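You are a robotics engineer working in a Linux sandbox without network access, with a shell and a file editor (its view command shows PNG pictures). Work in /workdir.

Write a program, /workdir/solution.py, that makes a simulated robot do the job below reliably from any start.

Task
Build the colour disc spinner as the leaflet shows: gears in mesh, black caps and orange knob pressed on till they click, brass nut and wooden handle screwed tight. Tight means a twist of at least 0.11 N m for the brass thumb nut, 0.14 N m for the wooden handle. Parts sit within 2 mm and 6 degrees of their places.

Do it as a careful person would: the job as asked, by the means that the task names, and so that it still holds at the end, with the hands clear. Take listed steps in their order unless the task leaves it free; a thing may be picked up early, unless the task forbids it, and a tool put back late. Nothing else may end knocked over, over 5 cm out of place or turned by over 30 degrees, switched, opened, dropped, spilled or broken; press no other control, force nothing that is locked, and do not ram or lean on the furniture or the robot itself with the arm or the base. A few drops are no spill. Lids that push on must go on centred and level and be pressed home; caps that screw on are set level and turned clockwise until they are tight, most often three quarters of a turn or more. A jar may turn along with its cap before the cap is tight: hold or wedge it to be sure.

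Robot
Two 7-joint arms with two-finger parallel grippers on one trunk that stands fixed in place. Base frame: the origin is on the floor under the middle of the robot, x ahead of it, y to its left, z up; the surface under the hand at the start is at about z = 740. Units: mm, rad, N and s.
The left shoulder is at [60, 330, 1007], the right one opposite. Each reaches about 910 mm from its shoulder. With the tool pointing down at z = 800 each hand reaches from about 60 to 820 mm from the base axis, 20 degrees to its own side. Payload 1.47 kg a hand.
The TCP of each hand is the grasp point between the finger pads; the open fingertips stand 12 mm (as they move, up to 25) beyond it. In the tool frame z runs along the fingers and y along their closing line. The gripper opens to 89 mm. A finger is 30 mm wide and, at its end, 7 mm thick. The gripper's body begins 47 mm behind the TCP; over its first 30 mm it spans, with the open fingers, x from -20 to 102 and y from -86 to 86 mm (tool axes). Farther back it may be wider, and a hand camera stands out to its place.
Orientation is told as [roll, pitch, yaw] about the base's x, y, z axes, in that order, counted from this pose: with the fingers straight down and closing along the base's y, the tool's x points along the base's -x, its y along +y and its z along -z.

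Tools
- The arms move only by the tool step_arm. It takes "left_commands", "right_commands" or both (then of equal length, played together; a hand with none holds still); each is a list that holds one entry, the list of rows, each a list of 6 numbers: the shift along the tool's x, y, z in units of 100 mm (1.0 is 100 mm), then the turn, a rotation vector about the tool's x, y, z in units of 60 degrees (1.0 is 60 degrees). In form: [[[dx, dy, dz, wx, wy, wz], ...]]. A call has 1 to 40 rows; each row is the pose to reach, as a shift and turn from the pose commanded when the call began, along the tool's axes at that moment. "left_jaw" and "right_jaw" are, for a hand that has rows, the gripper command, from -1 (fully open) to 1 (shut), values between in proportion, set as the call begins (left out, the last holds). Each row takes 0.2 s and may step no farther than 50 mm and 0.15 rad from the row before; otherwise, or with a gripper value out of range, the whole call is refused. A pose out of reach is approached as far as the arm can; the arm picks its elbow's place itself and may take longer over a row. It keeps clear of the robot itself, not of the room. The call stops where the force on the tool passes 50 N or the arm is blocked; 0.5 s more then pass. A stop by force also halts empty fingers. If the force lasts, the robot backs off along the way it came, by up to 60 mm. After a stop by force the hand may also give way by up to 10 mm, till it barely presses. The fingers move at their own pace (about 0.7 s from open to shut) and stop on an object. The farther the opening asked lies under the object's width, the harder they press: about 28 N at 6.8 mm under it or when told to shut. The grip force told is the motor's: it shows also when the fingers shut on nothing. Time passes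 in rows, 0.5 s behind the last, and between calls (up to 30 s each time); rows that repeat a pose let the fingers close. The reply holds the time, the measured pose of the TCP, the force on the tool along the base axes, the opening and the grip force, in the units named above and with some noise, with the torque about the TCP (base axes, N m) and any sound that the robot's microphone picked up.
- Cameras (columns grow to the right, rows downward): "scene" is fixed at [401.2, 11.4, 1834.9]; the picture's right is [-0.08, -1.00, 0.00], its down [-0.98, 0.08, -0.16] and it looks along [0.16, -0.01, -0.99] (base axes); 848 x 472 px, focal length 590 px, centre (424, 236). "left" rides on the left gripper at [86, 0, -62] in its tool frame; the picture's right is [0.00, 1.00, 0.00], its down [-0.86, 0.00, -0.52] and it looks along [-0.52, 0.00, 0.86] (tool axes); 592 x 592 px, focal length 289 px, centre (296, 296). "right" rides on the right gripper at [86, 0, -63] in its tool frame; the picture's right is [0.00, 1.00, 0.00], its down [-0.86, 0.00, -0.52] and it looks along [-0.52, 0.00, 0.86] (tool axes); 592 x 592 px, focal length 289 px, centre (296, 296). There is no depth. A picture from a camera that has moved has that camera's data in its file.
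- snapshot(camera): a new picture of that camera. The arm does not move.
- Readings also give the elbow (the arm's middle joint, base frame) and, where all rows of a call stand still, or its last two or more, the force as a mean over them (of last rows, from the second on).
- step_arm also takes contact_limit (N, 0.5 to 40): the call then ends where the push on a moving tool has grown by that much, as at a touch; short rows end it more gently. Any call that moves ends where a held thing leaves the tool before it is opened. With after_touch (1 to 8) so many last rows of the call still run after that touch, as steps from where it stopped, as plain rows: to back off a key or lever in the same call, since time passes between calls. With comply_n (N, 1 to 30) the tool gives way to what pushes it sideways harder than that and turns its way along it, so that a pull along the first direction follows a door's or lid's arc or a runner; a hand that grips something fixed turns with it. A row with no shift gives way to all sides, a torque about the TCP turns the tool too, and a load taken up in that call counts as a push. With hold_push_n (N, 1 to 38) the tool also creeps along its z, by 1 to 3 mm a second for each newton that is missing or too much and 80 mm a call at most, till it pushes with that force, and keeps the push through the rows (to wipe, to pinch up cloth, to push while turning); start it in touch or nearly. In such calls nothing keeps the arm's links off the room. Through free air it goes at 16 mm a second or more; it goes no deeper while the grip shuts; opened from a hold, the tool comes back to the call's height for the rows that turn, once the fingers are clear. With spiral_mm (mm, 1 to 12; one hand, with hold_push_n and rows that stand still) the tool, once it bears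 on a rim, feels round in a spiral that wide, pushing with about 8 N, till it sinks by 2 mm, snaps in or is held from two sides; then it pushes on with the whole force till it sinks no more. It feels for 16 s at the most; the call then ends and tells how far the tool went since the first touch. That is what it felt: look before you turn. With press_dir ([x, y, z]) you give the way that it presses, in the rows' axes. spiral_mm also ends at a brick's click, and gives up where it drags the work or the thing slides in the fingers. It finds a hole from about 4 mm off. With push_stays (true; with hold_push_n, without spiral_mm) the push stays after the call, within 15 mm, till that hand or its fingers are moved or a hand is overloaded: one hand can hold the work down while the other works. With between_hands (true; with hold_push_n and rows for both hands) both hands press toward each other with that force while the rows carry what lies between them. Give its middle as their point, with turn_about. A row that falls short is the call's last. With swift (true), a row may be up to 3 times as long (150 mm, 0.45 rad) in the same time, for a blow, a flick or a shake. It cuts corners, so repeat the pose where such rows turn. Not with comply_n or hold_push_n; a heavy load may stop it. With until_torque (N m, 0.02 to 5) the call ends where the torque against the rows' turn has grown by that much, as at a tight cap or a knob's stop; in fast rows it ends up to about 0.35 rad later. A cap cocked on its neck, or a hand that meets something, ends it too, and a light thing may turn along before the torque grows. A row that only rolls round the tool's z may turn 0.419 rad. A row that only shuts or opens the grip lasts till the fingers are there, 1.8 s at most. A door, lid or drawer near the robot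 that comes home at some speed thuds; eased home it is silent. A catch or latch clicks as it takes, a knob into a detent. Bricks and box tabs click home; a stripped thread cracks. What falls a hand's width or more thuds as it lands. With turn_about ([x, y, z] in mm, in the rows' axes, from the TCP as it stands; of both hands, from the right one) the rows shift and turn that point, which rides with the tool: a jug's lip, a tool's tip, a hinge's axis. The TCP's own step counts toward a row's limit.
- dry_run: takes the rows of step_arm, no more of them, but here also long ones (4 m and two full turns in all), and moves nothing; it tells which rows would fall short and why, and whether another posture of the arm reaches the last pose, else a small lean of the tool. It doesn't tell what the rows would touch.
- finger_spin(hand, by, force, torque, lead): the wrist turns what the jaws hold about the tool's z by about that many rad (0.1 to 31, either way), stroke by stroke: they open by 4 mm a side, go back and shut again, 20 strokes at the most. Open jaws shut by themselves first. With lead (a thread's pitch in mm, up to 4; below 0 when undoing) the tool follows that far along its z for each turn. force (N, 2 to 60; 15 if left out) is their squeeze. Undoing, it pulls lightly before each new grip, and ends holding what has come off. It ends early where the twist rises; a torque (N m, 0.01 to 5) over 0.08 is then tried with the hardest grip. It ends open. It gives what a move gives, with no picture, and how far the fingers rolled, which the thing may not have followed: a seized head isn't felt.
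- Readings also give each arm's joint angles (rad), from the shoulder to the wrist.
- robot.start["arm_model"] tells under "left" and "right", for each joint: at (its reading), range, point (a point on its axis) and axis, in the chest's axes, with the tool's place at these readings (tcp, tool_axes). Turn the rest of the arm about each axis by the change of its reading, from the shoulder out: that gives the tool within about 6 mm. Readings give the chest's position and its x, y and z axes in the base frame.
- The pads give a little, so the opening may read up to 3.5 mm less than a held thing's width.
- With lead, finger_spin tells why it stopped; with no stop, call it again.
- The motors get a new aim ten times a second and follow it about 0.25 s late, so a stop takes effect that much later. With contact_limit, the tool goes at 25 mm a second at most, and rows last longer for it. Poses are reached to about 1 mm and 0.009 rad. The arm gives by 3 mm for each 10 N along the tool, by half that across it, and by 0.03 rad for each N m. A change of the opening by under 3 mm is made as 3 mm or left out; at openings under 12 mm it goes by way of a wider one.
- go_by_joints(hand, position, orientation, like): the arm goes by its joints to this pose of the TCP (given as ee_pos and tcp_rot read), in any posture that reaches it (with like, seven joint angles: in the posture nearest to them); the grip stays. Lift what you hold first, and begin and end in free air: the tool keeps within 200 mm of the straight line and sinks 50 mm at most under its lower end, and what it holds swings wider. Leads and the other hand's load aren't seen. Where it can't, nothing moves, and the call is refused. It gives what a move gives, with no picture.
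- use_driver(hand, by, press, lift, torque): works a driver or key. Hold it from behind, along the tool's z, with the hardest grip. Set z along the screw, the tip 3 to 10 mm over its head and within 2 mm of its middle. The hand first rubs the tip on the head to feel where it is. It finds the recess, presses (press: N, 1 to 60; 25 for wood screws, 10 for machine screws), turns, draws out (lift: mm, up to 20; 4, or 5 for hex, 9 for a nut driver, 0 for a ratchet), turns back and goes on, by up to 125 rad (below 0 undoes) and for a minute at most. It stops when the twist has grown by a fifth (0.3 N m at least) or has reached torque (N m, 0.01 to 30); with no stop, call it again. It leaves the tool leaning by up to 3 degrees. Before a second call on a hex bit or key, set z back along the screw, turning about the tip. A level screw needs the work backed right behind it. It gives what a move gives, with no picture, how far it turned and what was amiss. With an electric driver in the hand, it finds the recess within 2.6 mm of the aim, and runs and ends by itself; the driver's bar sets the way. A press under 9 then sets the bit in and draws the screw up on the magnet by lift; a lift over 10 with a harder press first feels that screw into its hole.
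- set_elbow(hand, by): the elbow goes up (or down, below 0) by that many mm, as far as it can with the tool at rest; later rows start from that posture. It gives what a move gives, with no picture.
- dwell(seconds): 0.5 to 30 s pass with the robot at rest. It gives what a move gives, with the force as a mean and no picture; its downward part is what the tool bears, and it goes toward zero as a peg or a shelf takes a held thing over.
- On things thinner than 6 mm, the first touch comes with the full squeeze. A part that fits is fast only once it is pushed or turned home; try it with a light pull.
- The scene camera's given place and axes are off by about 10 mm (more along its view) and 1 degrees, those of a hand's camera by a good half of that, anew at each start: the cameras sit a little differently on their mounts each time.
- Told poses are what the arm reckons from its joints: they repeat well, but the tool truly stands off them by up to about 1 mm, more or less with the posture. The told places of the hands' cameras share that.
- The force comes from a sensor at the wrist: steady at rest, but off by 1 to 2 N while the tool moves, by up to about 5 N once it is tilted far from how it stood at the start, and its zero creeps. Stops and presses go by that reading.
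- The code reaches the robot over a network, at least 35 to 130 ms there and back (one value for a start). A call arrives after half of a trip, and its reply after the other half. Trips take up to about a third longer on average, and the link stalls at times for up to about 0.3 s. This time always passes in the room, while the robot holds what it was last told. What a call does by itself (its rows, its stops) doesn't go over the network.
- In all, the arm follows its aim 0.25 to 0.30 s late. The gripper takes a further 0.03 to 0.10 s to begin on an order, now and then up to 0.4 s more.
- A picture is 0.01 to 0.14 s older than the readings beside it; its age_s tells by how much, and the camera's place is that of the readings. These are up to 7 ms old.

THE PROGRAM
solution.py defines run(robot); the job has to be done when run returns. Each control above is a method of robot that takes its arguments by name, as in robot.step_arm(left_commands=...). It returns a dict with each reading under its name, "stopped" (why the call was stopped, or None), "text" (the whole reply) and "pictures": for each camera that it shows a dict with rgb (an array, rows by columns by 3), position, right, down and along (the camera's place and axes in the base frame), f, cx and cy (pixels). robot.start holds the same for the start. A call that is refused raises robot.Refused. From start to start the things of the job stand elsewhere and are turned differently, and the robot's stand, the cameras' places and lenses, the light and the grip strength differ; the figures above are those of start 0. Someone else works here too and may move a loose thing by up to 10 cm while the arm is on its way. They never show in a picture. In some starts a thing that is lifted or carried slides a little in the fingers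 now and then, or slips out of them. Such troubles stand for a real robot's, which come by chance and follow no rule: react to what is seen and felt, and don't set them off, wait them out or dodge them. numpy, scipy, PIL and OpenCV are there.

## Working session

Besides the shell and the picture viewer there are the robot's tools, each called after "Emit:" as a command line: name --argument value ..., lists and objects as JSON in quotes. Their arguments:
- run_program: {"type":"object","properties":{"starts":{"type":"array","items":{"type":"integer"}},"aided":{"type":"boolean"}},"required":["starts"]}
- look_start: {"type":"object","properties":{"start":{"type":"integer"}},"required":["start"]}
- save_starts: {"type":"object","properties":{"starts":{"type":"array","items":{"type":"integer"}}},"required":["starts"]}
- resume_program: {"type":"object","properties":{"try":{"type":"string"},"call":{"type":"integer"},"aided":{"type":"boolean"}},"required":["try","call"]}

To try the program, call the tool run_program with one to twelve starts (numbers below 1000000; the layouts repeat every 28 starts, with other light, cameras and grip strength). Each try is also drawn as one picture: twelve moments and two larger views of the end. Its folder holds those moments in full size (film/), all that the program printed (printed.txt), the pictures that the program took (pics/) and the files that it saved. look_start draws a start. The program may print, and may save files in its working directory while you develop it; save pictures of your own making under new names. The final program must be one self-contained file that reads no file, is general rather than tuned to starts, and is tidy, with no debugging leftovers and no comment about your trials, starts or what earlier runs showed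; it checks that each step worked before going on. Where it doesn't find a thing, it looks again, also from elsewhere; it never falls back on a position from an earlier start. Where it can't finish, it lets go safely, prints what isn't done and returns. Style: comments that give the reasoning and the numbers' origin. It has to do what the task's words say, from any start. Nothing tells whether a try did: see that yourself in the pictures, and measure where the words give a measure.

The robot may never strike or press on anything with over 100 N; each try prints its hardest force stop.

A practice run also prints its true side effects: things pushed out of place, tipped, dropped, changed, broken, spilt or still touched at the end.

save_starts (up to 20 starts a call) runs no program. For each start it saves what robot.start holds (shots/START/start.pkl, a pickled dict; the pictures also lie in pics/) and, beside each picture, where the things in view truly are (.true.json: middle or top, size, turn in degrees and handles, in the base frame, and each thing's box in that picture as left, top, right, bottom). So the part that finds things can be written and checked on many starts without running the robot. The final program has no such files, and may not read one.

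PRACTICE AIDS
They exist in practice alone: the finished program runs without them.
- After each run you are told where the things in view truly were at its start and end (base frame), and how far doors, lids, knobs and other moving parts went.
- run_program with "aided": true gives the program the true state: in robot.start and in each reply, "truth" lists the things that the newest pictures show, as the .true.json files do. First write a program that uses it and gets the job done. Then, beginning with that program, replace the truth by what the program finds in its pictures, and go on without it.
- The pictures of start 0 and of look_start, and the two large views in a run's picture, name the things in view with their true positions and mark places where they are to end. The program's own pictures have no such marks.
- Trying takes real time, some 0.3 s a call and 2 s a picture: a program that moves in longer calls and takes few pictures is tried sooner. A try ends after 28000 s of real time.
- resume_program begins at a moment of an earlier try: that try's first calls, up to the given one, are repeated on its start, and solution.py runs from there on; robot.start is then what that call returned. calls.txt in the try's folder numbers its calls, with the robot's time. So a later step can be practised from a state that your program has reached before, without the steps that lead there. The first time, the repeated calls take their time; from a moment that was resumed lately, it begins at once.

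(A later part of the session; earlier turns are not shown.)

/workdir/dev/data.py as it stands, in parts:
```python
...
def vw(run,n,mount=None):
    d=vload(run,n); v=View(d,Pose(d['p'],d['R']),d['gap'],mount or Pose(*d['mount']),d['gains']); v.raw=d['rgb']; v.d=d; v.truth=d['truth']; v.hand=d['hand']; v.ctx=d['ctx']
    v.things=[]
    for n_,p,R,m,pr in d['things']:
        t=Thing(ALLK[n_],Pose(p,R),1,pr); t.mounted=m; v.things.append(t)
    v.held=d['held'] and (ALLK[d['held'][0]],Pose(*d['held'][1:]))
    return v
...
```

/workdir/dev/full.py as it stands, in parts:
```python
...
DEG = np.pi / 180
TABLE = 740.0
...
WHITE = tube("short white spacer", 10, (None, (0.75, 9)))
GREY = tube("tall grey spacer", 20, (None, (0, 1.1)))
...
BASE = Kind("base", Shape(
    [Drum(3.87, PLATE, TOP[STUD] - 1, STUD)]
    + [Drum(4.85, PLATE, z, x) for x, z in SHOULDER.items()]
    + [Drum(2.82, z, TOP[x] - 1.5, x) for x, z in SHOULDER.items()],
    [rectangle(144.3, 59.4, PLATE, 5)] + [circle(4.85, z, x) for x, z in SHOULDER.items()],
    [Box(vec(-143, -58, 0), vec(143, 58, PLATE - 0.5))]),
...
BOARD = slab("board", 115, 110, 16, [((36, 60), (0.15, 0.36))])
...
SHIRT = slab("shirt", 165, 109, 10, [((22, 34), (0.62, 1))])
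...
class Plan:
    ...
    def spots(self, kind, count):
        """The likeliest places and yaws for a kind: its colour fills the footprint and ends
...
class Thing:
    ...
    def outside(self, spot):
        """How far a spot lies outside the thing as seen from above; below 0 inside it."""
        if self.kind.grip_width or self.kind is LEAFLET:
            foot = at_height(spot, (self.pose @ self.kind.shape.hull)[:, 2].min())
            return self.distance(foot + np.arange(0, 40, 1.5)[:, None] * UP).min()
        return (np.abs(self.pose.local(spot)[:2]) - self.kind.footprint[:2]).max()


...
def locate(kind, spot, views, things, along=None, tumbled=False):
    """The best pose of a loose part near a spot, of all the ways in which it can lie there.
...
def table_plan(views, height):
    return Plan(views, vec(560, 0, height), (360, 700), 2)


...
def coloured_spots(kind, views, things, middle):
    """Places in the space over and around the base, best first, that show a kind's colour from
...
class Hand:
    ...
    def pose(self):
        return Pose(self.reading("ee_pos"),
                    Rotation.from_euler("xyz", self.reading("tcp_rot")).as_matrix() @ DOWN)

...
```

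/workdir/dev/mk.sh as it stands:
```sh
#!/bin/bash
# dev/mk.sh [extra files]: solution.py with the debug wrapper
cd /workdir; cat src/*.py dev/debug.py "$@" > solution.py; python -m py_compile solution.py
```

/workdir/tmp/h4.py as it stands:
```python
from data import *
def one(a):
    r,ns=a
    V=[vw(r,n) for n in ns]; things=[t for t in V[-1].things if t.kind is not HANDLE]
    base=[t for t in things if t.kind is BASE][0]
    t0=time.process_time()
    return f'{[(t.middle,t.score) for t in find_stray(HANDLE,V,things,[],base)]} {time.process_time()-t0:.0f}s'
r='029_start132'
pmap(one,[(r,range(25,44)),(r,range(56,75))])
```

```bash
cd /workdir; cat src/35_kit.py; cat dev/data.py; cat dev/debug.py; cat tmp/h4.py; W=200 dev/lg 030_start153
```

```text
class Kind:
    """A kind of thing. Sizes were measured in close pictures; radii are as they appear there,
    about 0.15 mm under the true ones.
    colours:   the ranges that its paint shows (see likeness).
    footprint: half length, half width and corner radius of its outline from above.
    grip:      width of the section that the pads take, and from where to where it runs along z.
    period:    the turn about z after which it fits its place again; 0 if it is round.
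    tilts:     the tilts (degrees) at which it rests on a flat top.
    props:     more tilts that it may have where an edge props it up.
    bore:      the radius of a hole that is open at the underside alone.
    deck:      the height of a wide face on which a part can lie.
    wheel:     a second section like grip, by which it can be turned over."""

    def __init__(self, name, shape, height, colours, footprint, grip=(0, 0, 0), period=0.0,
                 tilts=(0,), props=(), bore=0.0, deck=0.0, wheel=None):
        self.name, self.shape, self.height, self.middle = name, shape, height, UP * height / 2
        self.colours, self.footprint, self.period, self.tilts = colours, footprint, period, tilts
        self.grip_width, self.grip_from, self.grip_to = grip
        self.props, self.bore, self.deck = props, bore, deck
        self.sections = [grip, wheel] if wheel else [grip]
        self.size = max(height / 2, footprint[0])     # how far it reaches from its middle
        self.spins = np.linspace(0, period, 4 if period > 1 else 3, False) if period else [0]


NEUTRAL, WOOD, BLUE = (None, (0, 9)), ((18, 50), (0.38, 1)), ((205, 240), (0.2, 1))
# The disc's sectors, but for the orange that is the table's and the pale blue that is the base's.
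RAINBOW = [((90, 208), (0.3, 1)), ((208, 236), (0.58, 1)), ((236, 362), (0.3, 1)),
           ((49, 60), (0.5, 1))]


def tube(name, height, colour):
    creases = [circle(r, z) for r in (9.87, 5.0) for z in (0, height)]
    return Kind(name, Shape([Drum(9.87, 0, height)], creases), height, [colour], (10, 10, 10),
                (20, 0, height), tilts=(0, 90), props=(30, 60))


def plug(name, r, height, bevel, bore, colour, footprint):
    """A round part with a hole below and a bevelled top."""
    creases = [circle(r, 0), circle(bore, 0), circle(r - bevel, height)]
    shape = Shape([Drum(r, 0, height - bevel)], creases, [Drum(r - bevel, 1, height)],
                  circle(r, height - bevel))
    return Kind(name, shape, height, [colour], footprint, (round(2 * r), 0, height - bevel),
                tilts=(0, 90, 180), props=(40, 70, 110, 140), bore=bore)


def slab(name, x, y, height, colours, corner=0.0, blocks=()):
    body = Box(vec(-x, -y, 0), vec(x, y, height - 0.3))
    return Kind(name, Shape([], [rectangle(x, y, height, 6)], [body, *blocks]), height, colours,
                (x, y, corner), deck=0 if blocks else height)


# The gears have module 3: a tooth's flank runs from 3.75 mm inside the pitch circle (1.5 mm of
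# radius a tooth) to 2.5 mm outside it. The 12-tooth wheels have a gap on their x axis.
SMALL_FLANK = [(14.15, 1.9), (18, 1.9), (20.5, 0.7)]
LARGE_FLANK = [(32.2, 2.75), (36, 1.87), (38.5, 0.8)]
CRANK = 32.0                     # the crank pin stands this far out on the red gear's x axis
WHITE = tube("short white spacer", 10, (None, (0.75, 9)))
GREY = tube("tall grey spacer", 20, (None, (0, 1.1)))
CAP = plug("black cap", 8.8, 14, 1.5, 3.05, (None, (0, 0.6)), (9, 9, 9))
KNOB = plug("orange knob", 7.85, 30, 1.8, 3.1, ((22, 30), (0.64, 1)), (15, 8, 2))
NUT = plug("brass nut", 12.8, 15, 2.0, 3.0, ((39, 52), (0.6, 1)), (13, 13, 13))
HANDLE = plug("wooden handle", 12.86, 75, 5.8, 4.05, ((31, 36), (0.38, 0.55)), (37, 13.5, 4))
YELLOW = Kind("yellow double gear", Shape(
    [Drum(9.85, 20, 30)], [circle(9.85, 30), circle(4.95, 30)], [Drum(36, 0, 8), Drum(18, 8, 20)],
    underside=[circle(4.95, 0), teeth(24, 0, LARGE_FLANK)],
    keyed=[teeth(24, 8, LARGE_FLANK), teeth(12, 20, SMALL_FLANK, np.pi / 12)]),
    30, [((39, 56), (0.65, 1))], (36, 36, 36), (20, 20, 30), np.pi / 6, (0, 142, 180), (12, 24),
    deck=8, wheel=(77, 0, 8))
CRANK_PIN = Shape([Drum(2.9, 8, 21, CRANK)], [circle(2, 22, CRANK)])
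RED = Kind("red crank gear", Shape(
    [Drum(11.85, 8, 20), *CRANK_PIN.drums], [circle(11.85, 20), circle(4.95, 20)], [Drum(45, 0, 8)],
    keyed=[teeth(30, 8, [(41.2, 2.65), (45, 1.8), (47.5, 0.7)])]),
    20, [((-6, 9), (0.45, 1))], (45, 45, 45), (24, 8, 20), np.pi / 15, props=(10, 20), deck=8)
GREEN = Kind("green pinion", Shape(
    [Drum(12.8, 8, 47.5)], [circle(12.8, 47.5), circle(5.1, 62), circle(5.1, 0)],
    [Drum(18, 0, 8), Box(vec(-7.7, -7.7, 40), vec(7.7, 7.7, 61.8))],
    keyed=[*(teeth(12, z, SMALL_FLANK, np.pi / 12) for z in (8, 0)),
           *(rectangle(7.87, 7.87, z) for z in (62, 47.5)),
           *(line((x, y, 47.5), (x, y, 62), 2.5) for x, y in product((-7.87, 7.87), repeat=2))]),
    62, [((95, 140), (0.35, 1))], (18, 18, 18), (26, 8, 47.5), np.pi / 6,
    (0, 100.5), (20, 75, 90, 115))
DISC = Kind("rainbow disc", Shape(
    [Drum(16, 3, 13.6)], [circle(16, 13.6), circle(53.9, 3)], [Drum(55, 0, 3)],
    keyed=[rectangle(8.27, 8.27, 13.6)]),
    14, RAINBOW, (54, 54, 54), (32, 3, 13.6), np.pi / 2, props=(8, 16), deck=3)

# A gear turned by a tooth looks the same but for its second wheel, its square or its crank pin:
# the turn from tooth to tooth, and how many of these it takes till all is the same again.
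TWINS = {YELLOW: (np.pi / 12, 2), GREEN: (np.pi / 6, 3), RED: (np.pi / 15, 30)}

# In the order in which they are sought: a large part can hold a patch that passes for a small one.
KIT = [RED, DISC, YELLOW, GREEN, HANDLE, KNOB, NUT, CAP, CAP, GREY, WHITE, WHITE]

# The base's x runs from the stud to the long axle. Heights are over its underside.
PLATE = 22.0
STUD, AXLE1, AXLE2, AXLE3 = -122.0, -35.0, 28.0, 82.0
SHOULDER = {AXLE1: 63.0, AXLE2: 63.0, AXLE3: 95.0}      # where 10 mm of steel narrows to 6 mm
TOP = {STUD: 35.0, AXLE1: 72.5, AXLE2: 72.5, AXLE3: 106.0}
BASE = Kind("base", Shape(
    [Drum(3.87, PLATE, TOP[STUD] - 1, STUD)]
    + [Drum(4.85, PLATE, z, x) for x, z in SHOULDER.items()]
    + [Drum(2.82, z, TOP[x] - 1.5, x) for x, z in SHOULDER.items()],
    [rectangle(144.3, 59.4, PLATE, 5)] + [circle(4.85, z, x) for x, z in SHOULDER.items()],
    [Box(vec(-143, -58, 0), vec(143, 58, PLATE - 0.5))]),
    PLATE, [BLUE], (145, 60, 0), deck=PLATE)

# What else stands on the table. The cloth in the tray rises to 61 mm. The leaflet is a 420 mm
# wide roof whose printed side leans back by 20 degrees; it is sought by the strip along its foot.
BOARD = slab("board", 115, 110, 16, [((36, 60), (0.15, 0.36))])
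TRAY = slab("tray", 149, 99, 25, [NEUTRAL, BLUE], 12, [Box(vec(-135, -80, 25), vec(135, 80, 62))])
SHIRT = slab("shirt", 165, 109, 10, [((22, 34), (0.62, 1))])
LEAFLET = Kind("leaflet", Shape(
    [], [line((-210, 0, 0), (210, 0, 0), 6),
         *(line((x, 0, 0), (x, 150, 0), 6) for x in (-210, 210))],
    [Box(vec(-210, 0, -0.3), vec(210, 282, -180))]), 0, [NEUTRAL], (210, 30, 0))
LEAFLET_FACE = Pose([0, -30, 0], turn(X * 70 * DEG))
import sys,os,pickle,glob,json,time
os.environ['OPENBLAS_NUM_THREADS']='1'
sys.path.insert(0,'/workdir/dev')
from full import *
np.set_printoptions(precision=2,suppress=True,linewidth=200)
def rundir(k): return glob.glob(f'/workdir/runs/00[678]_start{k}')[0]
def load(f): return pickle.load(open(f,'rb'))
def mk(p,mount,gains=1.0): 
    v=View(p,Pose(p['p'],p['R']),p['gap'],mount,gains); v.raw=p['rgb']; v.hand=p['hand']; v.truth=p.get('truth'); return v
_M='/workdir/tmp/mounts.pkl'
MOUNTS=load(_M) if os.path.exists(_M) else {}
def survey_pics(k,h): return [load(f'{rundir(k)}/s_{h}_{i}.pkl') for i in range(6)]
def survey(k):
    out=[]
    for h in('left','right'):
        ps=survey_pics(k,h)[1:];g=white_balance(ps);out+=[mk(p,MOUNTS[k,h],g) for p in ps]
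    return out
def truth0(k): return json.load(open(f'/workdir/shots/{k}/pics/000_scene.true.json'))['things']
def montage(ims,cols,out='/workdir/tmp/s.png'):
    h=max(m.shape[0] for m in ims);w=max(m.shape[1] for m in ims)
    W=np.zeros(((len(ims)+cols-1)//cols*h,cols*w,3),'u1')
    for i,m in enumerate(ims): W[i//cols*h:i//cols*h+m.shape[0],i%cols*w:i%cols*w+m.shape[1]]=m
    cv2.imwrite(out,W[:,:,::-1])
def crop(v,p,half,size,text=None,pts=None,gamma=1):
    u=v.project(np.array(p,float)); s=size/(2*half)
    A=np.array([[-s,0,size/2+s*u[0]],[0,-s,size/2+s*u[1]]])
    m=cv2.warpAffine(np.asarray(v.raw,'u1'),A,(size,size),flags=cv2.INTER_CUBIC)
    if gamma!=1: m=(255*(m/255.)**gamma).astype('u1')
    if pts is not None:
        for P,col in pts:
            for q in v.project(P)@A[:,:2].T+A[:,2]: cv2.circle(m,(int(round(q[0]*4)),int(round(q[1]*4))),3,col,-1,cv2.LINE_AA,2)
    if text: cv2.putText(m,text,(1,10),0,.38,(0,255,255),1)
    return m
def campose(j): return Pose(j['position'],Rotation.from_matrix(np.array([j['right'],j['down'],j['along']]).T).as_matrix())
def _nom(h):
    ps=survey_pics(0,h); M=[Pose(p['p'],p['R']).inverse()@campose(p) for p in ps]
    return Pose(np.mean([m.p for m in M],0),Rotation.from_matrix([m.R for m in M]).mean().as_matrix())
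NOM={h:_nom(h) for h in('left','right')}
def frompng(f,mount,gap):
    j=json.load(open(f[:-4]+'.json'));h='left' if 'left' in f else 'right';j['rgb']=cv2.imread(f)[:,:,::-1].copy()
    v=View(j,campose(j)@NOM[h].inverse(),gap,mount);v.raw=j['rgb'];v.hand=h;return v
def lastrun(k=None): return sorted(glob.glob('/workdir/runs/*_start'+('*' if k is None else str(k))))[-1]
KINDS={'white':WHITE,'grey':GREY,'cap':CAP,'knob':KNOB,'nut':NUT,'handle':HANDLE,'yellow':YELLOW,'red':RED,'green':GREEN,'rainbow':DISC,'base':BASE}
def kindof(name):
    if 'board' in name: return None
    for k,K in KINDS.items():
        if k in name.split(): return K
def truths(k):
    """truth per thing, last seen in survey"""
    return truth0(k)
TRUTH=load('/workdir/tmp/truths.pkl')
def tr(k,name): return [t for t in TRUTH[k] if name in t['name']]
def kindof(name):
    if 'board' in name: return BOARD
    if 'tray' in name: return TRAY
    if 'shirt' in name: return SHIRT
    if 'leaflet' in name: return LEAFLET
    for k,K in KINDS.items():
        if k in name.split(): return K
def tks(k,K): return [t for t in TRUTH[k] if kindof(t['name']) is K]
def pmap(f,ks):
    from multiprocessing import Pool
    cv2.setNumThreads(1)
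    with Pool(2) as p:
        for s in p.imap(f,ks): 
            if s: print(s,flush=True)
ALLK={K.name:K for K in(*KINDS.values(),BOARD,TRAY,SHIRT,LEAFLET)}
def furn(k): return [Thing(ALLK[n],Pose(p,R)) for n,p,R in load(f'/workdir/tmp/furn{k}.pkl')]
def err(k,t):
    q=min(tks(k,t.kind),key=lambda q:norm(t.middle-q['centre']))
    tl=t.pose.tilt/DEG;e=tl-q['tilt']
    if t.kind in(WHITE,GREY): e=min(tl,180-tl)-min(q['tilt'],180-q['tilt'])
    return norm(t.middle-q['centre']),e,q
def things(f): return [Thing(ALLK[n],Pose(p,R)) for n,p,R in load(f)]
def overlay(t,V,half,size,n=3,text=''):
    c=t.middle;vs=sorted([v for v in V if v.sees(c[None],-5)[0]],key=lambda v:norm(v.camera.p-c))[:n]
    return [crop(v,c,half,size,text,[(t.kind.shape.edges(t.pose,v)[0],(255,0,255))]) for v in (vs*n)[:n]]
class FakeLink:
    readings={f'{h}_{k}':v for h,s in(('left',1),('right',-1)) for k,v in dict(ee_pos=[330,450*s,1000],tcp_rot=[0,0,2.6*s],finger_gap=88.8).items()}
    readings.update({'left_joint angles':[0]*7,'right_joint angles':[0]*7})
FL,FR=Hand(FakeLink,'left'),Hand(FakeLink,'right')
def vload(run,n):
    d=load(f'/workdir/runs/{run}/v{n:03d}.pkl'); d['rgb']=cv2.imdecode(d['png'],1); return d
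def vw(run,n,mount=None):
    d=vload(run,n); v=View(d,Pose(d['p'],d['R']),d['gap'],mount or Pose(*d['mount']),d['gains']); v.raw=d['rgb']; v.d=d; v.truth=d['truth']; v.hand=d['hand']; v.ctx=d['ctx']
    v.things=[]
    for n_,p,R,m,pr in d['things']:
        t=Thing(ALLK[n_],Pose(p,R),1,pr); t.mounted=m; v.things.append(t)
    v.held=d['held'] and (ALLK[d['held'][0]],Pose(*d['held'][1:]))
    return v
def nviews(run): return len(glob.glob(f'/workdir/runs/{run}/v*.pkl'))
def runs(prefix): return sorted((os.path.basename(r) for r in glob.glob(f'/workdir/runs/{prefix}_start*')),key=lambda r:(r[:3],int(r.split('start')[1])))
def full(v,ts=None):
    m=v.raw.copy()
    for sh,P in ts if ts is not None else [(t.kind.shape,t.pose) for t in v.things]+([(v.held[0].shape,v.tool@v.held[1])] if v.held else []):
        if (v.camera.local(P.p))[2]<20: continue
        for q in v.project(sh.edges(P,v)[0]): cv2.circle(m,(int(round(q[0])),int(round(q[1]))),0,(255,0,255),-1)
    return m


# ======== DEV ONLY ========
import pickle, time as _time, traceback
np.set_printoptions(precision=2, suppress=True, linewidth=200)
_D = dict(n=0, calls=0, job=None, log=open('log.txt', 'w'), ctx='')
def _log(*a):
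    j = _D['job']; print(f"[{j.link.readings['time'] if j else 0:6.1f} #{_D['calls']}]", *a, file=_D['log'], flush=True)
_call = Link.call
def call(self, name, **a):
    _D['calls'] += 1
    r = _call(self, name, **a)
    h = a.get('hand') or a.get('camera') or ('left' if 'left_commands' in a else 'right')
    if name == 'snapshot':
        _D['truth'] = r.get('truth'); return r
    s = r.get('stopped') or ''
    notes = [l[:160] for l in r['text'].split('\n') if not l.startswith(('left_', 'right_', 'chest', 'time')) and 'joints allow' not in l and 'stops so far' not in l and l != s and not l.startswith('stopped')]
    opts = {k: v for k, v in a.items() if 'commands' not in k and 'jaw' not in k and k != 'hand'}
    _log('     ', name[:4], h[0], len(a[h + '_commands'][0]) if name == 'step_arm' else '', opts or '', np.array(r[h + '_ee_pos']), np.round(np.array(r[h + '_tcp_rot']) / DEG, 1), 'gap', r[h + '_finger_gap'], 'F', np.array(r[h + '_contact_force']), 'q', np.round(r[h + '_joint angles'], 1), 'E', np.round(r[h + '_elbow'][1:]), 'TOUCH' if 'changed by as much' in s else s[:200], notes or '')
    return r
Link.call = call
def _dump(things): return [(t.kind.name, t.pose.p, t.pose.R, t.mounted, t.propped) for t in things]
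_shoot = Hand.shoot
def shoot(self):
    pic, pose, gap = _shoot(self); j = _D['job']; n = _D['n']; _D['n'] += 1
    d = {k: pic[k] for k in ('f', 'cx', 'cy')}
    d.update(png=cv2.imencode('.png', pic['rgb'])[1], p=pose.p, R=pose.R, gap=gap, hand=self.name, truth=_D.get('truth'), mount=(self.mount.p, self.mount.R), gains=self.gains, ctx=_D['ctx'], things=_dump(j.things), held=self.part and (self.part.kind.name, self.hold.grip.p, self.hold.grip.R), call=_D['calls'])
    pickle.dump(d, open(f'v{n:03d}.pkl', 'wb')); _log('      view', n, _D['ctx'])
    return pic, pose, gap
Hand.shoot = shoot
def _true(t):
    key = {'short white spacer': 'white', 'tall grey spacer': 'grey', 'black cap': 'cap', 'orange knob': 'knob', 'brass nut': 'nut', 'wooden handle': 'handle', 'base': 'spinner base'}.get(t.kind.name, t.kind.name)
    ts = [q for q in _D.get('truth') or [] if key in q['name']]
    if not ts: return ''
    q = min(ts, key=lambda q: norm(t.middle - q['centre']))
< truncated lines 252-380 >
...2.0 cpu 0.0
[ 679.4 #318] attempt =========== yellow double gear on the middle axle
[ 679.4 #318] inspect yellow double gear [727.49 280.76 770.5 ] tilt 0 az -143 yaw -0.7 s=0.88
[ 689.3 #322]   -> inspect yellow double gear [727.63 281.16 771.09] tilt 0 az -163 yaw -0.6 s=0.83| true d=[-0.37  0.16  0.09] tilt 0 yaw -91.0 foot 756.0 cpu 1.3
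[ 689.3 #322] take left [727.6  281.15 802.9 ] off-vertical 0 grip [ 0.    0.   46.82] slant [ 0.  0. -1.] lean None cost 2.8 gap 34
[ 700.5 #328] aim_at yaw 144 grip [-0.33  0.   46.81] [-0.  0.] 15.6 pin [399.71  27.88 811.96]
[ 706.9 #330]   -> aim_at grip [-0.16 -0.07 46.98] [-0.02  0.11] 15.8 pin [400.13  28.05 812.38] base yaw 90.23| true d=[0.04 0.27 0.02] tilt 0 yaw -142.0 foot 855.0 cpu 0.3
[ 710.1 #332] slide_on to 772.0
[ 732.7 #341]   -> slide_on underside [399.52  30.7  769.13] above -2.9 cpu 0.0
[ 734.8 #343] confirm fast True
[ 735.9 #345]   -> refit_mounted yellow double gear d=[ 0.07  0.02 -1.96] yaw -51.9->-33.3 s=0.24 | true d=[ 0.23 -0.19  9.43] tilt 0 yaw -146.0 foot 762.0 cpu 0.1
[ 741.4 #347]   -> refit_mounted yellow double gear d=[-0.01  0.03 -1.83] yaw -51.9->-47.7 s=0.23 | true d=[ 0.42 -0.46  9.77] tilt 0 yaw -146.0 foot 762.0 cpu 0.1
[ 751.0 #350]   -> refit_mounted yellow double gear d=[ 0.02 -0.04 -1.77] yaw -51.7->-48.6 s=0.26 | true d=[ 0.56 -0.37  9.54] tilt 0 yaw -146.0 foot 762.0 cpu 0.1
[ 751.0 #350] attempt =========== green pinion on the long axle
[ 751.0 #350] inspect green pinion [616.85 267.09 786.82] tilt 0 az -104 yaw -0.9 s=0.72
[ 761.0 #354]   -> inspect green pinion [617.44 266.95 787.08] tilt 0 az -51 yaw -0.7 s=0.73| true d=[-0.56 -0.05  0.08] tilt 0 yaw -91.0 foot 756.0 cpu 0.9
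[ 761.0 #354] take left [617.52 266.85 803.75] off-vertical 0 grip [ 0.    0.   47.67] slant [ 0.  0. -1.] lean None cost -0.2 gap 40
[ 777.4 #360] aim_at yaw 144 grip [ 0.11  0.   47.72] [-0. -0.] -44.3 pin [399.23  84.62 845.54]
[ 780.3 #362]   -> refit_mounted yellow double gear d=[-0.1  -0.01  0.  ] yaw -48.8->-44.5 s=0.25 | true d=[ 0.18 -0.23 10.04] tilt 0 yaw -146.0 foot 762.0 cpu 0.1
[ 780.3 #362]   -> aim_at grip [ 0.14 -0.45 47.69] [-0.05  0.56] -42.9 pin [399.    84.77 846.04] base yaw 90.19| true d=[-0.44  0.53 -0.19] tilt 1 yaw -82.0 foot 858.0 cpu 0.3
[ 782.9 #364] slide_on to 772.0
[ 804.9 #373]   !! slide_on it catches 9 mm over its place
[ 806.8 #374] aim_at yaw 168 grip [ 0.14 -0.45 47.69] [-0.05  0.56] -42.9 pin [399.    84.77 846.04]
[ 809.0 #376]   -> refit_mounted yellow double gear d=[-0.17 -0.02  0.01] yaw -44.4->-46.7 s=0.22 | true d=[ 0.23 -0.13 10.1 ] tilt 0 yaw -146.0 foot 762.0 cpu 0.1
[ 809.0 #376]   !! aim_at the yellow double gear isn't seen well enough
[ 809.0 #376] stage {}
[ 820.0 #380] inspect green pinion [369.82 259.82 771.4 ] tilt 1 az 158 yaw -52.2 s=0.73
[ 827.2 #384]   -> inspect green pinion [369.62 259.56 771.34] tilt 0 az -5 yaw 39.1 s=0.69| true d=[-0.38 -0.44  0.34] tilt 0 yaw -141.0 foot 740.0 cpu 0.9
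[ 827.2 #384] take left [369.69 259.55 788.01] off-vertical 0 grip [ 0.    0.   47.67] slant [ 0.  0. -1.] lean None cost -0.2 gap 40
[ 842.0 #390] aim_at yaw 108 grip [ 0.41  0.   47.85] [0. 0.] -39.1 pin [399.06  84.88 846.09]
[ 843.7 #391]   !! aim_at the left hand was stopped on its way: stopped in row 6 (left hand): the held thing left the tool; the commanded pose is now the measured one
[ 843.7 #391] survey 
[ 876.2 #419]   -> survey 
[ 876.2 #419] inspect green pinion [361.62 328.31 755.3 ] tilt 101 az 102 yaw 11.7 s=0.77
[ 900.3 #426]   -> inspect green pinion [360.87 328.85 755.46] tilt 101 az 102 yaw 11.6 s=0.74| true d=[-0.13  0.85  0.46] tilt 101 yaw -168.0 foot 730.0 cpu 0.8
[ 900.3 #426] take left [357.99 342.88 771.01] off-vertical 31 grip [-33.36   0.    31.31] slant [ 0.94  0.   -0.34] lean -70 cost 11.0 gap 40
[ 911.4 #432] stage {}
[ 926.6 #437] inspect green pinion [369.94 260.22 770.83] tilt 0 az -6 yaw 169.8 s=0.74
[ 935.3 #441]   -> inspect green pinion [369.67 260.07 771.29] tilt 0 az 16 yaw 79.9 s=0.69| true d=[-0.33  0.07  0.29] tilt 0 yaw -10.0 foot 740.0 cpu 0.8
[ 935.3 #441] take left [369.75 260.09 787.96] off-vertical 0 grip [ 0.    0.   47.67] slant [ 0.  0. -1.] lean None cost -0.2 gap 40
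[ 955.6 #449] aim_at yaw 72 grip [-0.67  0.   48.41] [ 0. -0.] -64.9 pin [398.23  84.24 845.32]
[ 961.1 #451]   -> refit_mounted yellow double gear d=[-0.05 -0.35 -0.  ] yaw -44.4->-27.1 s=0.30 | true d=[ 0.23 -0.26 10.13] tilt 0 yaw -146.0 foot 762.0 cpu 0.1
[ 961.1 #451]   -> aim_at grip [-0.42  0.07 48.73] [-0.03 -0.06] -65.3 pin [399.01  84.76 846.12] base yaw 90.35| true d=[ 0.4  -0.1  -0.13] tilt 0 yaw -120.0 foot 859.0 cpu 0.3
[ 963.5 #453] slide_on to 772.0
[ 988.4 #462]   !! slide_on it catches 8 mm over its place
[ 990.3 #463] aim_at yaw 192 grip [-0.42  0.07 48.73] [-0.03 -0.06] -65.3 pin [399.01  84.76 846.12]
[ 995.5 #465]   -> refit_mounted yellow double gear d=[ 0.03  0.22 -0.01] yaw -27.2->-18.1 s=0.23 | true d=[ 0.37 -0.56  9.96] tilt 0 yaw -146.0 foot 762.0 cpu 0.1
[ 995.5 #465]   !! aim_at the yellow double gear isn't seen well enough
[ 995.5 #465] stage {}
[1007.7 #469] inspect green pinion [369.75 259.88 770.84] tilt 0 az 175 yaw -36.7 s=0.69
[1014.8 #473]   -> inspect green pinion [369.48 259.77 771.22] tilt 0 az 40 yaw 54.9 s=0.68| true d=[ 0.48 -0.23  0.22] tilt 0 yaw -125.0 foot 740.0 cpu 0.8
[1014.8 #473] take left [369.57 259.86 787.88] off-vertical 0 grip [ 0.    0.   47.67] slant [ 0.  0. -1.] lean None cost -0.2 gap 40
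[1029.5 #479] aim_at yaw 216 grip [-0.01  0.   47.49] [0. 0.] -9.9 pin [399.3   84.81 845.96]
[1032.9 #481]   -> refit_mounted yellow double gear d=[ 0.09  0.25 -0.02] yaw -27.2->-17.8 s=0.25 | true d=[ 0.23 -0.84  9.97] tilt 0 yaw -146.0 foot 762.0 cpu 0.1
[1032.9 #481]   -> aim_at grip [ 0.12 -0.27 47.64] [-0.01  0.55] -9.0 pin [399.17  84.53 845.97] base yaw 90.25| true d=[ 0.4  -0.29  0.46] tilt 1 yaw -125.0 foot 859.0 cpu 0.3
[1035.8 #483] slide_on to 772.0
[1059.3 #492]   !! slide_on it catches 9 mm over its place
[1061.2 #493] aim_at yaw 48 grip [ 0.12 -0.27 47.64] [-0.01  0.55] -9.0 pin [399.17  84.53 845.97]
[1068.2 #496]   -> refit_mounted yellow double gear d=[-0.55  0.05 -0.01] yaw -17.7->-25.9 s=0.31 | true d=[ 0.11 -0.31  9.96] tilt 0 yaw -146.0 foot 762.0 cpu 0.1
[1068.2 #496]   -> aim_at grip [-0.12 -0.51 47.37] [0.04 0.98] -7.4 pin [398.78  84.79 845.98] base yaw 90.43| true d=[0.24 0.15 0.03] tilt 0 yaw 66.0 foot 860.0 cpu 0.3
[1070.9 #498] slide_on to 772.0
[1096.0 #507]   -> slide_on underside [396.97  85.15 772.13] above 0.1 cpu 0.1
[1098.5 #509] confirm fast True
[1100.1 #511]   -> refit_mounted green pinion d=[-0.04  0.06  1.54] yaw -126.0->-129.2 s=0.64 | true d=[-0.43 -0.04 -0.16] tilt 0 yaw 51.0 foot 772.0 cpu 0.1
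[1105.0 #513]   -> refit_mounted green pinion d=[0.25 0.42 1.53] yaw -125.9->-129.0 s=0.63 | true d=[-0.6  -0.31 -0.42] tilt 0 yaw 51.0 foot 772.0 cpu 0.1
[1111.5 #515]   -> refit_mounted green pinion d=[-0.07  0.    0.57] yaw -126.2->-128.6 s=0.62 | true d=[-0.06 -0.51 -0.26] tilt 0 yaw 51.0 foot 772.0 cpu 0.1
[1111.5 #515] attempt =========== red crank gear on the first axle
[1111.5 #515] inspect red crank gear [750.62 392.75 765.64] tilt 0 az -95 yaw -0.6 s=0.87
[1120.3 #519]   -> inspect red crank gear [750.91 392.43 765.9 ] tilt 0 az 165 yaw 179.3 s=0.84| true d=[-0.09 -0.57 -1.1 ] tilt 0 yaw -1.0 foot 756.0 cpu 1.1
[1120.3 #519] take left [750.85 392.44 790.64] off-vertical 0 grip [ 0.    0.   34.74] slant [ 0.  0. -1.] lean None cost 2.2 gap 38
[1130.9 #525] aim_at yaw 168 grip [ 0.16  0.   34.3 ] [-0.  0.] 165.7 pin [398.67 -32.5  812.24]
[1139.0 #527]   -> refit_mounted yellow double gear d=[0.11 0.08 0.  ] yaw -25.6->-33.5 s=0.23 | true d=[-0.86 -0.4   9.79] tilt 0 yaw -145.0 foot 762.0 cpu 0.1
[1139.0 #527]   !! aim_at the yellow double gear isn't seen well enough
[1140.7 #528] aim_at yaw 144 grip [ 0.32  0.03 34.5 ] [ 0.08 -0.33] 165.5 pin [398.61 -32.34 812.32]
[1142.6 #530]   -> refit_mounted yellow double gear d=[ 0.07 -0.13 -0.01] yaw -25.5->-33.8 s=0.25 | true d=[-1.23 -0.36  9.68] tilt 0 yaw -145.0 foot 762.0 cpu 0.1
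[1142.6 #530]   !! aim_at the yellow double gear isn't seen well enough
[1144.1 #531] stage {}
[1155.0 #535] inspect red crank gear [370.86 259.53 749.84] tilt 0 az -1 yaw 94.5 s=0.84
[1172.4 #542]   -> inspect red crank gear [370.8  259.83 749.94] tilt 0 az -130 yaw 90.4 s=0.87| true d=[-0.2  -0.17 -1.06] tilt 0 yaw -90.0 foot 740.0 cpu 0.4
[1172.4 #542] take left [370.78 259.81 774.67] off-vertical 0 grip [ 0.    0.   34.74] slant [ 0.  0. -1.] lean None cost 2.2 gap 38
[1187.3 #549] aim_at yaw 144 grip [ 0.44 -0.   34.96] [-0. -0.] 149.6 pin [398.25 -32.3  812.2 ]
[1193.2 #551]   -> refit_mounted yellow double gear d=[-0.18 -0.19 -0.01] yaw -25.5->-19.1 s=0.24 | true d=[-0.92 -0.54  9.69] tilt 0 yaw -145.0 foot 762.0 cpu 0.1
[1193.2 #551]   !! aim_at the yellow double gear isn't seen well enough
[1194.9 #552] aim_at yaw 120 grip [ 0.53 -0.   35.06] [-0.03 -0.13] 149.4 pin [398.58 -32.48 812.22]
[1196.8 #554]   -> refit_mounted yellow double gear d=[-0.03  0.05  0.  ] yaw -25.6->-20.4 s=0.28 | true d=[-0.59 -0.41  9.86] tilt 0 yaw -145.0 foot 762.0 cpu 0.1
[1196.8 #554]   -> aim_at grip [ 0.57  0.   35.08] [-0.09 -0.03] 149.4 pin [398.83 -32.35 812.38] base yaw 90.69| true d=[ 0.39  0.18 -0.68] tilt 0 yaw -31.0 foot 826.0 cpu 0.3
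[1199.7 #556] slide_on to 782.0
[1203.4 #557]   -> slide_on underside [399.01 -32.62 781.92] above -0.1 cpu 0.0
[1205.9 #559] confirm fast True
[1207.0 #561]   -> refit_mounted red crank gear d=[ 0.07 -0.01  0.  ] yaw 147.1->147.1 s=0.81 | true d=[-0.23  0.31 -1.19] tilt 0 yaw -33.0 foot 782.0 cpu 0.1
[1207.0 #561] attempt =========== black cap on the first axle
[1207.0 #561] inspect black cap [ 580.32 -189.2   762.92] tilt 0 az 103 yaw -0.0 s=0.64
[1218.7 #566]   -> inspect black cap [ 580.84 -188.77  763.25] tilt 0 az -40 yaw -0.0 s=0.59| true d=[-0.16  1.23  0.25] tilt 0 yaw 178.0 foot 756.0 cpu 1.3
[1218.7 #566] take right [ 580.93 -188.84  783.33] off-vertical 0 grip [ 0.    0.   27.08] slant [ 0.  0. -1.] lean None cost 2.6 gap 32
[1228.4 #572] aim_at yaw 216 grip [ 0.16  0.   27.25] [0. 0.] 180.0 pin [398.77 -32.69 812.31]
[1233.2 #574]   -> aim_at grip [ 0.29  0.02 27.38] [ 0.01 -0.  ] 180.0 pin [398.25 -31.79 812.62] base yaw 91.29| true d=[-0.07  0.94  0.12] tilt 0 yaw -101.0 foot 826.0 cpu 0.2
[1235.4 #576] slide_on to 803.0
[1237.4 #577]   -> slide_on underside [398.32 -31.56 804.52] above 1.5 cpu 0.0
[1242.0 #580] confirm fast True
[1242.0 #580] attempt =========== black cap on the middle axle
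[1242.0 #580] inspect black cap [ 605.38 -148.9   763.04] tilt 0 az 129 yaw 0.0 s=0.62
[1250.0 #584]   -> inspect black cap [ 605.73 -148.51  763.38] tilt 0 az -21 yaw 0.0 s=0.58| true d=[-0.27  0.49  0.38] tilt 0 yaw 45.0 foot 756.0 cpu 0.5
[1250.0 #584] take right [ 605.78 -148.52  783.46] off-vertical 0 grip [ 0.    0.   27.08] slant [ 0.  0. -1.] lean None cost 2.6 gap 32
[1259.0 #590] aim_at yaw 228 grip [ 0.12  0.   26.92] [0. 0.] 180.0 pin [396.83  31.19 812.62]
[1263.1 #592]   -> aim_at grip [ 0.12  0.03 26.92] [ 0.01 -0.  ] 180.0 pin [397.27  31.33 812.58] base yaw 91.15| true d=[-0.27  0.29  0.28] tilt 0 yaw 109.0 foot 826.0 cpu 0.2
[1265.4 #594] slide_on to 803.0
[1267.3 #595]   -> slide_on underside [397.51  31.37 804.38] above 1.4 cpu 0.0
[1272.1 #598] confirm fast True
[1272.1 #598] attempt =========== orange knob on the crank pin
[1272.1 #598] inspect orange knob [ 793.31 -280.9   763.62] tilt 90 az 116 yaw 25.4 s=0.65
[1284.4 #603]   -> inspect orange knob [ 794.36 -281.54  764.53] tilt 90 az 116 yaw 25.9 s=0.62| true d=[0.36 0.46 0.53] tilt 90 yaw -155.0 foot 756.0 cpu 1.0
[1284.4 #603] take right [ 789.56 -271.66  785.56] off-vertical 20 grip [-17.25   0.    28.65] slant [ 0.94  0.   -0.34] lean -70 cost 12.5 gap 30
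[1301.2 #610] stage {}
[1312.4 #614] inspect orange knob [ 370.41 -260.53  755.21] tilt 0 az -80 yaw -79.9 s=0.62
[1321.1 #618]   -> inspect orange knob [ 370.1  -260.36  755.35] tilt 0 az 72 yaw 0.0 s=0.62| true d=[ 0.1  -0.36  0.35] tilt 0 yaw -169.0 foot 740.0 cpu 0.4
[1321.1 #618] take right [ 370.11 -260.33  768.88] off-vertical 0 grip [ 0.    0.   28.52] slant [ 0.  0. -1.] lean None cost 0.5 gap 30
[1342.5 #626] aim_at yaw 324 grip [-0.43  0.   28.85] [0. 0.] 180.0 pin [371.57 -14.42 804.08]
[1354.8 #629]   -> refit_mounted red crank gear d=[ 0.02 -0.19  0.02] yaw 147.4->147.4 s=0.72 | true d=[ 0.22  0.76 -1.02] tilt 0 yaw -33.0 foot 782.0 cpu 0.1
[1354.8 #629]   -> aim_at grip [-0.21  0.03 29.11] [-0. -0.] -180.0 pin [372.25 -14.23 804.  ] base yaw 91.15| true d=[-0.36  1.01  0.59] tilt 0 yaw 79.0 foot 822.0 cpu 0.5
[1357.2 #631] slide_on to 790.5
[1359.7 #632]   -> slide_on underside [372.   -13.64 790.79] above 0.3 cpu 0.0
[1367.0 #636] confirm fast True
[1367.0 #636] attempt =========== rainbow disc on the long axle
[1367.0 #636] inspect rainbow disc [ 708.79 -172.19  762.6 ] tilt 0 az 86 yaw 4.5 s=0.80
[1377.4 #640]   -> inspect rainbow disc [ 708.91 -172.58  763.12] tilt 0 az -137 yaw 4.7 s=0.76| true d=[-0.09  0.42  0.12] tilt 0 yaw 4.0 foot 756.0 cpu 0.4
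[1377.4 #640] take right [ 708.88 -172.61  785.78] off-vertical 0 grip [ 0.    0.   29.66] slant [ 0.  0. -1.] lean None cost 2.9 gap 46
[1389.1 #646] aim_at yaw 228 grip [ 0.15  0.   29.88] [ 0. -0.] 40.3 pin [396.88  85.73 845.98]
[1392.3 #648]   -> refit_mounted green pinion d=[-0.14  0.13 -0.  ] yaw -128.3->-128.4 s=0.58 | true d=[-0.54 -0.08 -0.02] tilt 0 yaw 51.0 foot 772.0 cpu 0.1
[1392.3 #648]   -> aim_at grip [ 0.08  0.04 29.84] [ 0.2  -0.13] 40.8 pin [396.46  84.92 845.98] base yaw 91.16| true d=[-0.74  0.65  0.16] tilt 0 yaw 51.0 foot 860.0 cpu 0.4
[1395.1 #650] slide_on to 819.5
[1398.6 #651]   -> slide_on underside [396.43  85.24 820.16] above 0.7 cpu 0.0
[1400.7 #653] confirm fast True
[1401.8 #655]   -> refit_mounted rainbow disc d=[-0.07  0.04  0.24] yaw 51.8->50.0 s=0.76 | true d=[-0.65 -0.19 -0.54] tilt 0 yaw 51.0 foot 820.0 cpu 0.3
[1401.8 #655] attempt =========== brass nut on the long axle
[1401.8 #655] inspect brass nut [ 613.17 -300.05  763.12] tilt 0 az -66 yaw 0.0 s=0.57
[1410.9 #659]   -> inspect brass nut [ 614.55 -299.57  763.93] tilt 0 az 12 yaw 0.0 s=0.64| true d=[0.55 0.43 0.93] tilt 0 yaw -61.0 foot 756.0 cpu 0.8
[1410.9 #659] take right [ 614.64 -299.56  783.6 ] off-vertical 0 grip [ 0.    0.   27.17] slant [ 0.  0. -1.] lean None cost 2.3 gap 40
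[1422.1 #665] aim_at yaw 228 grip [ 0.14  0.   27.27] [0. 0.] 180.0 pin [396.35  84.81 845.96]
[1425.5 #667]   -> aim_at grip [ 0.01  0.04 27.15] [ 0. -0.] 180.0 pin [395.82  85.44 846.23] base yaw 91.27| true d=[-1.24  0.51  0.85] tilt 0 yaw -28.0 foot 861.0 cpu 0.3
[1427.8 #669] slide_on to 835.0
[1429.5 #670]   -> slide_on underside [395.79  85.42 841.46] above 6.5 cpu 0.0
[1585.0 #675] confirm fast True
[1586.6 #677]   -> refit_mounted brass nut d=[ 0.3   0.14 -0.09] yaw -131.7->-131.8 s=0.57 | true d=[-0.23  0.14 -0.39] tilt 0 yaw -28.0 foot 835.0 cpu 0.0
[1601.2 #682] end
```

```bash
cd /workdir; W=190 dev/lg 030_start153 | awk -F'[][ #]+' '$2>330 && $2<680' | cut -c1-190 | head -60; cat tmp/h4.py; sed -n 296,313p src/80_job.py
```

```text
[ 338.0 #143] aim_at yaw 132 grip [-0.44  0.   28.04] [0. 0.] 180.0 pin [399.6  -35.5  811.71]
[ 342.6 #145]   -> aim_at grip [-0.56  0.09 27.88] [-0.03  0.  ] -180.0 pin [400.17 -35.58 812.09] base yaw 90.12| true d=[-1.24  0.81 -0.48] tilt 0 yaw 6.0 foot 826.0 cpu 0.2
[ 344.8 #147] slide_on to 762.0
[ 353.0 #150]   -> slide_on underside [399.84 -35.24 761.42] above -0.6 cpu 0.0
[ 355.5 #152] confirm fast True
[ 356.6 #154]   -> refit_mounted tall grey spacer d=[ 0.04 -0.02 -0.33] yaw 132.2->132.2 s=0.61 | true d=[-0.53  0.44 -0.66] tilt 0 yaw 6.0 foot 762.0 cpu 0.0
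[ 356.6 #154] attempt =========== short white spacer on the middle axle
[ 356.6 #154] inspect short white spacer [555.71 327.29 749.54] tilt 89 az -1 yaw -67.0 s=0.76
[ 369.7 #159]   -> inspect short white spacer [556.11 326.74 749.47] tilt 90 az -1 yaw -58.6 s=0.59| true d=[ 0.11 -0.26 -0.53] tilt 90 yaw 89.0 foot 736.0 cpu 1.3
[ 369.7 #159] take left [548.03 326.87 768.76] off-vertical 0 grip [ 3.    0.   19.32] slant [ 1.  0. -0.] lean 0.0 cost 22.9 gap 30
[ 385.3 #166] stage {}
[ 397.0 #170] inspect short white spacer [369.82 309.84 748.84] tilt 90 az -100 yaw 169.9 s=0.59
[ 406.2 #175]   -> inspect short white spacer [370.14 309.68 749.7 ] tilt 91 az -100 yaw -10.0 s=0.56| true d=[ 0.14 -0.32 -0.3 ] tilt 90 yaw -10.0 foot 736.0 cpu 0.5
[ 406.2 #175] take left [372.28 321.9  769.71] off-vertical 4 grip [-15.98   0.    21.25] slant [ 1.    0.   -0.09] lean -70 cost 16.4 gap 34
[ 414.5 #181] stage {}
[ 428.8 #186] inspect short white spacer [369.93 260.7  747.27] tilt 15 az -100 yaw 80.0 s=0.56
[ 437.5 #190]   -> inspect short white spacer [369.78 260.47 745.15] tilt 0 az -99 yaw -0.0 s=0.65| true d=[-0.22  0.47  0.15] tilt 0 yaw -153.0 foot 740.0 cpu 0.5
[ 437.5 #190] take left [369.78 260.45 766.96] off-vertical 0 grip [ 0.    0.   26.82] slant [ 0.  0. -1.] lean None cost 3.5 gap 34
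[ 451.2 #196] aim_at yaw 120 grip [-0.49  0.   26.85] [0. 0.] 180.0 pin [400.16  27.44 811.84]
[ 455.7 #197]   !! aim_at the left hand was stopped on its way: stopped in row 18 (left hand): the held thing left the tool; the commanded pose is now the measured one
[ 456.7 #198] survey 
[ 489.7 #226]   -> survey 
[ 489.7 #226] inspect short white spacer [616.13 346.45 760.91] tilt 0 az 65 yaw -0.0 s=0.48
[ 513.8 #232]   -> inspect short white spacer [616.51 345.97 760.91] tilt 0 az -152 yaw 0.0 s=0.51| true d=[ 0.51 -0.03 -0.09] tilt 0 yaw 22.0 foot 756.0 cpu 0.6
[ 513.8 #232] take left [616.5  345.97 782.73] off-vertical 0 grip [ 0.    0.   26.82] slant [ 0.  0. -1.] lean None cost 3.5 gap 34
[ 523.0 #238] aim_at yaw 96 grip [ 0.24  0.   26.58] [0. 0.] 180.0 pin [399.47  27.47 811.96]
[ 530.2 #240]   -> aim_at grip [ 0.3   0.1  26.65] [-0.01  0.  ] -180.0 pin [399.96  27.8  812.02] base yaw 90.21| true d=[-0.32  0.19 -0.35] tilt 0 yaw -92.0 foot 827.0 cpu 0.5
[ 532.5 #242] slide_on to 762.0
[ 538.0 #243]   -> slide_on underside [399.89  27.49 761.85] above -0.2 cpu 0.0
[ 540.5 #245] confirm fast True
[ 542.1 #247]   -> refit_mounted short white spacer d=[ 0.02 -0.02  0.23] yaw 96.1->96.1 s=0.63 | true d=[ 0.09  0.35 -0.51] tilt 0 yaw -91.0 foot 762.0 cpu 0.0
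[ 542.1 #247] attempt =========== short white spacer on the long axle
[ 542.1 #247] survey 
[ 581.8 #276]   -> survey 
[ 581.8 #276] inspect short white spacer [399.4   27.54 766.49] tilt 0 az 31 yaw 0.1 s=0.52
[ 608.8 #283]   -> inspect short white spacer [399.85  27.32 766.76] tilt 0 az 26 yaw 0.0 s=0.62| true d=[-0.15  0.32 -0.24] tilt 0 yaw -91.0 foot 762.0 cpu 3.0
[ 608.8 #283] take left [399.89  27.34 788.58] off-vertical 0 grip [ 0.    0.   26.82] slant [ 0.  0. -1.] lean None cost 3.5 gap 34
[ 619.9 #289] aim_at yaw 144 grip [ 0.61  0.   26.74] [0. 0.] 180.0 pin [399.07  81.53 845.57]
[ 623.6 #291]   -> aim_at grip [ 0.36 -0.01 26.47] [-0.01 -0.  ] -180.0 pin [400.06  81.94 845.85] base yaw 90.15| true d=[-0.27 -0.43 -0.27] tilt 0 yaw -37.0 foot 860.0 cpu 0.2
[ 625.8 #293] slide_on to 777.8
[ 650.8 #302]   !! slide_on it catches 3 mm over its place
[ 652.5 #303] aim_at yaw 120 grip [ 0.36 -0.01 26.47] [-0.01 -0.  ] -180.0 pin [400.06  81.94 845.85]
[ 654.4 #305]   -> aim_at grip [ 0.41  0.03 26.53] [-0.03 -0.  ] -180.0 pin [399.73  82.12 845.8 ] base yaw 90.21| true d=[-0.28 -0.55  0.27] tilt 0 yaw -61.0 foot 859.0 cpu 0.1
[ 656.6 #307] slide_on to 778.4
[ 675.4 #314]   -> slide_on underside [399.88  81.97 780.07] above 1.7 cpu 0.0
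[ 678.1 #316] confirm fast True
[ 679.4 #318]   -> refit_mounted short white spacer d=[-0.01 -0.01  0.56] yaw 120.1->120.1 s=0.52 | true d=[-0.47 -0.12 -0.54] tilt 0 yaw -57.0 foot 762.0 cpu 0.0
[ 679.4 #318] attempt =========== yellow double gear on the middle axle
[ 679.4 #318] inspect yellow double gear [727.49 280.76 770.5 ] tilt 0 az -143 yaw -0.7 s=0.88
from data import *
def one(a):
    r,ns=a
    V=[vw(r,n) for n in ns]; things=[t for t in V[-1].things if t.kind is not HANDLE]
    base=[t for t in things if t.kind is BASE][0]
    t0=time.process_time()
    return f'{[(t.middle,t.score) for t in find_stray(HANDLE,V,things,[],base)]} {time.process_time()-t0:.0f}s'
r='029_start132'
pmap(one,[(r,range(25,44)),(r,range(56,75))])
            return (clearance(pose, cloud, around, 8) - 100 * (not hand.reaches(pose))
                    - hand.strain(pose)[1] - 2 * repeats(pose, self.failed)
                    - 5 * abs(crank @ self.base.pose.R[:, 0]) * (kind is RED)
                    - 3 * angle_between(crank, pose.R[:, 0]) * (kind is KNOB))

        return max(np.arange(0, 360, 12) * DEG, key=merit)

    def refit_grip(self, hand, view):
        """Finds how the part sits in the fingers now. One picture tells distance poorly, so only
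        its shift across the line of sight counts. Half a millimetre of that can be the grasp's
        error to the side; the rest is a slide along the pads, where its weight pulls."""
        kind, hold = hand.part.kind, hand.hold
        held, pivot, closing = view.tool @ hold.grip, UP * (kind.grip_to - 4), view.tool.R[:, 1]
        sight = unit(held @ pivot - view.camera.p)
        across = unit(np.cross(closing, sight))
        spins = [held.turned(held.axis * a * DEG) for a in ((0, -3, 3) if kind.period else (0,))]
        found = search(kind.shape, spins, grid((16, 3, 0), 0.7)[:, :2] @ [UP, sight], [view])
        free = 0.05 if kind.period else 1e-3
```

```bash
cd /workdir; cat > tmp/w1.py <<'E'
from data import *
r='030_start153'
print([(n,vw(r,n).ctx) for n in (54,55,56,68,69,73,74,86,87)])
v=vw(r,56); print([(t.kind.name,t.middle,t.mounted) for t in v.things if t.kind in (WHITE,GREY,BASE)])
v=vw(r,69); print([(t.kind.name,t.middle,t.mounted) for t in v.things if t.kind in (WHITE,GREY,BASE)])
print([ (q['name'],q['centre'],q['tilt']) for n in (60,61,66,67) for q in vw(r,n).truth if 'white' in q['name']])
V=[vw(r,n) for n in range(56,69)]
things=[t for t in v.things if t.kind is not WHITE]
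base=[t for t in things if t.kind is BASE][0]
plan=table_plan(V,TABLE+18)
solid=[t for t in things if t.kind not in (BOARD,SHIRT,BASE)]
sp=[s for s in plan.spots(WHITE,60) if all(t.outside(s[0])>1 for t in solid)]
for s in sp[:12]:
    p=locate(WHITE,s[0],V,things); print(s[0],p.middle,p.pose.tilt/DEG,round(p.score,2))
print('col',coloured_spots(WHITE,V,things,base.pose.p)[:5])
for s in ([394,70,760],[394,70,772]):
  for tb in (False,True):
    p=locate(WHITE,np.array(s,float),V,things,tumbled=tb); print(s,tb,p.middle,p.pose.tilt/DEG,round(p.score,2))
E
dev/mk.sh; time dev/py tmp/w1.py
```

```text
[(54, 'inspect'), (55, 'take'), (56, 'survey'), (68, 'survey'), (69, 'inspect'), (73, 'confirm'), (74, 'survey'), (86, 'survey'), (87, 'inspect')]
[('base', array([400.3 ,  -0.56, 750.34]), False), ('short white spacer', array([616.38, 346.15, 760.72]), False), ('tall grey spacer', array([400.47, -35.56, 771.34]), True), ('short white spacer', array([395.51,  36.3 , 745.  ]), False)]
[('base', array([399.62,  -0.53, 750.46]), False), ('tall grey spacer', array([399.8 , -35.53, 771.46]), True), ('short white spacer', array([616.13, 346.45, 760.91]), False)]
[('short white spacer', [616.0, 346.0, 761.0], 0), ('short white spacer', [394.0, 70.0, 772.0], 90), ('short white spacer', [616.0, 346.0, 761.0], 0), ('short white spacer', [394.0, 70.0, 772.0], 90), ('short white spacer', [616.0, 346.0, 761.0], 0), ('short white spacer', [394.0, 70.0, 772.0], 90), ('short white spacer', [616.0, 346.0, 761.0], 0), ('short white spacer', [394.0, 70.0, 772.0], 90)]
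[248.  26. 758.] [242.43  27.   749.85] 89.95364592382116 0.34
[ 248. -120.  758.] [ 243.68 -118.24  749.88] 89.98736803895378 0.2
[250. 120. 758.] [242.49 119.05 749.93] 90.1192760644617 0.25
[616. 346. 758.] [616.13 346.45 760.91] 0.13382755138302507 0.48
[ 250. -178.  758.] [ 241.21 -176.46  749.85] 90.00251726857744 0.21
[ 248. -158.  758.] [ 243.53 -163.12  749.88] 90.03382468689087 0.18
[576. 236. 758.] [571.86 245.42 765.75] 90.72715522999441 0.22
[ 252. -214.  758.] [ 245.07 -223.71  749.84] 90.00056460168258 0.14
[252. 158. 758.] [242.59 159.15 749.89] 89.89559576744904 0.19
[252. 174. 758.] [241.58 173.52 749.84] 89.94146259669702 0.23
[ 590. -306.  758.] [ 590.53 -307.77  760.96] 0.09260295198893977 0.13
[246. -28. 758.] [240.96 -26.28 749.85] 90.08851205294424 0.52
col [[ 399.62   67.47  782.46]
 [ 259.62  119.47  774.46]
 [ 283.62  -48.53  806.46]
 [ 259.62 -116.53  770.46]
 [ 299.62   55.47  830.46]]
[394, 70, 760] False [393.17  69.33 771.23] 90.18366014845792 0.48
[394, 70, 760] True [393.17  69.33 771.23] 90.18366014845792 0.48
[394, 70, 772] False [393.17  69.33 771.23] 90.18366014845792 0.48
[394, 70, 772] True [393.17  69.33 771.23] 90.18366014845792 0.48
real	0m9.810s
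user	0m9.447s
sys	0m0.283s
```

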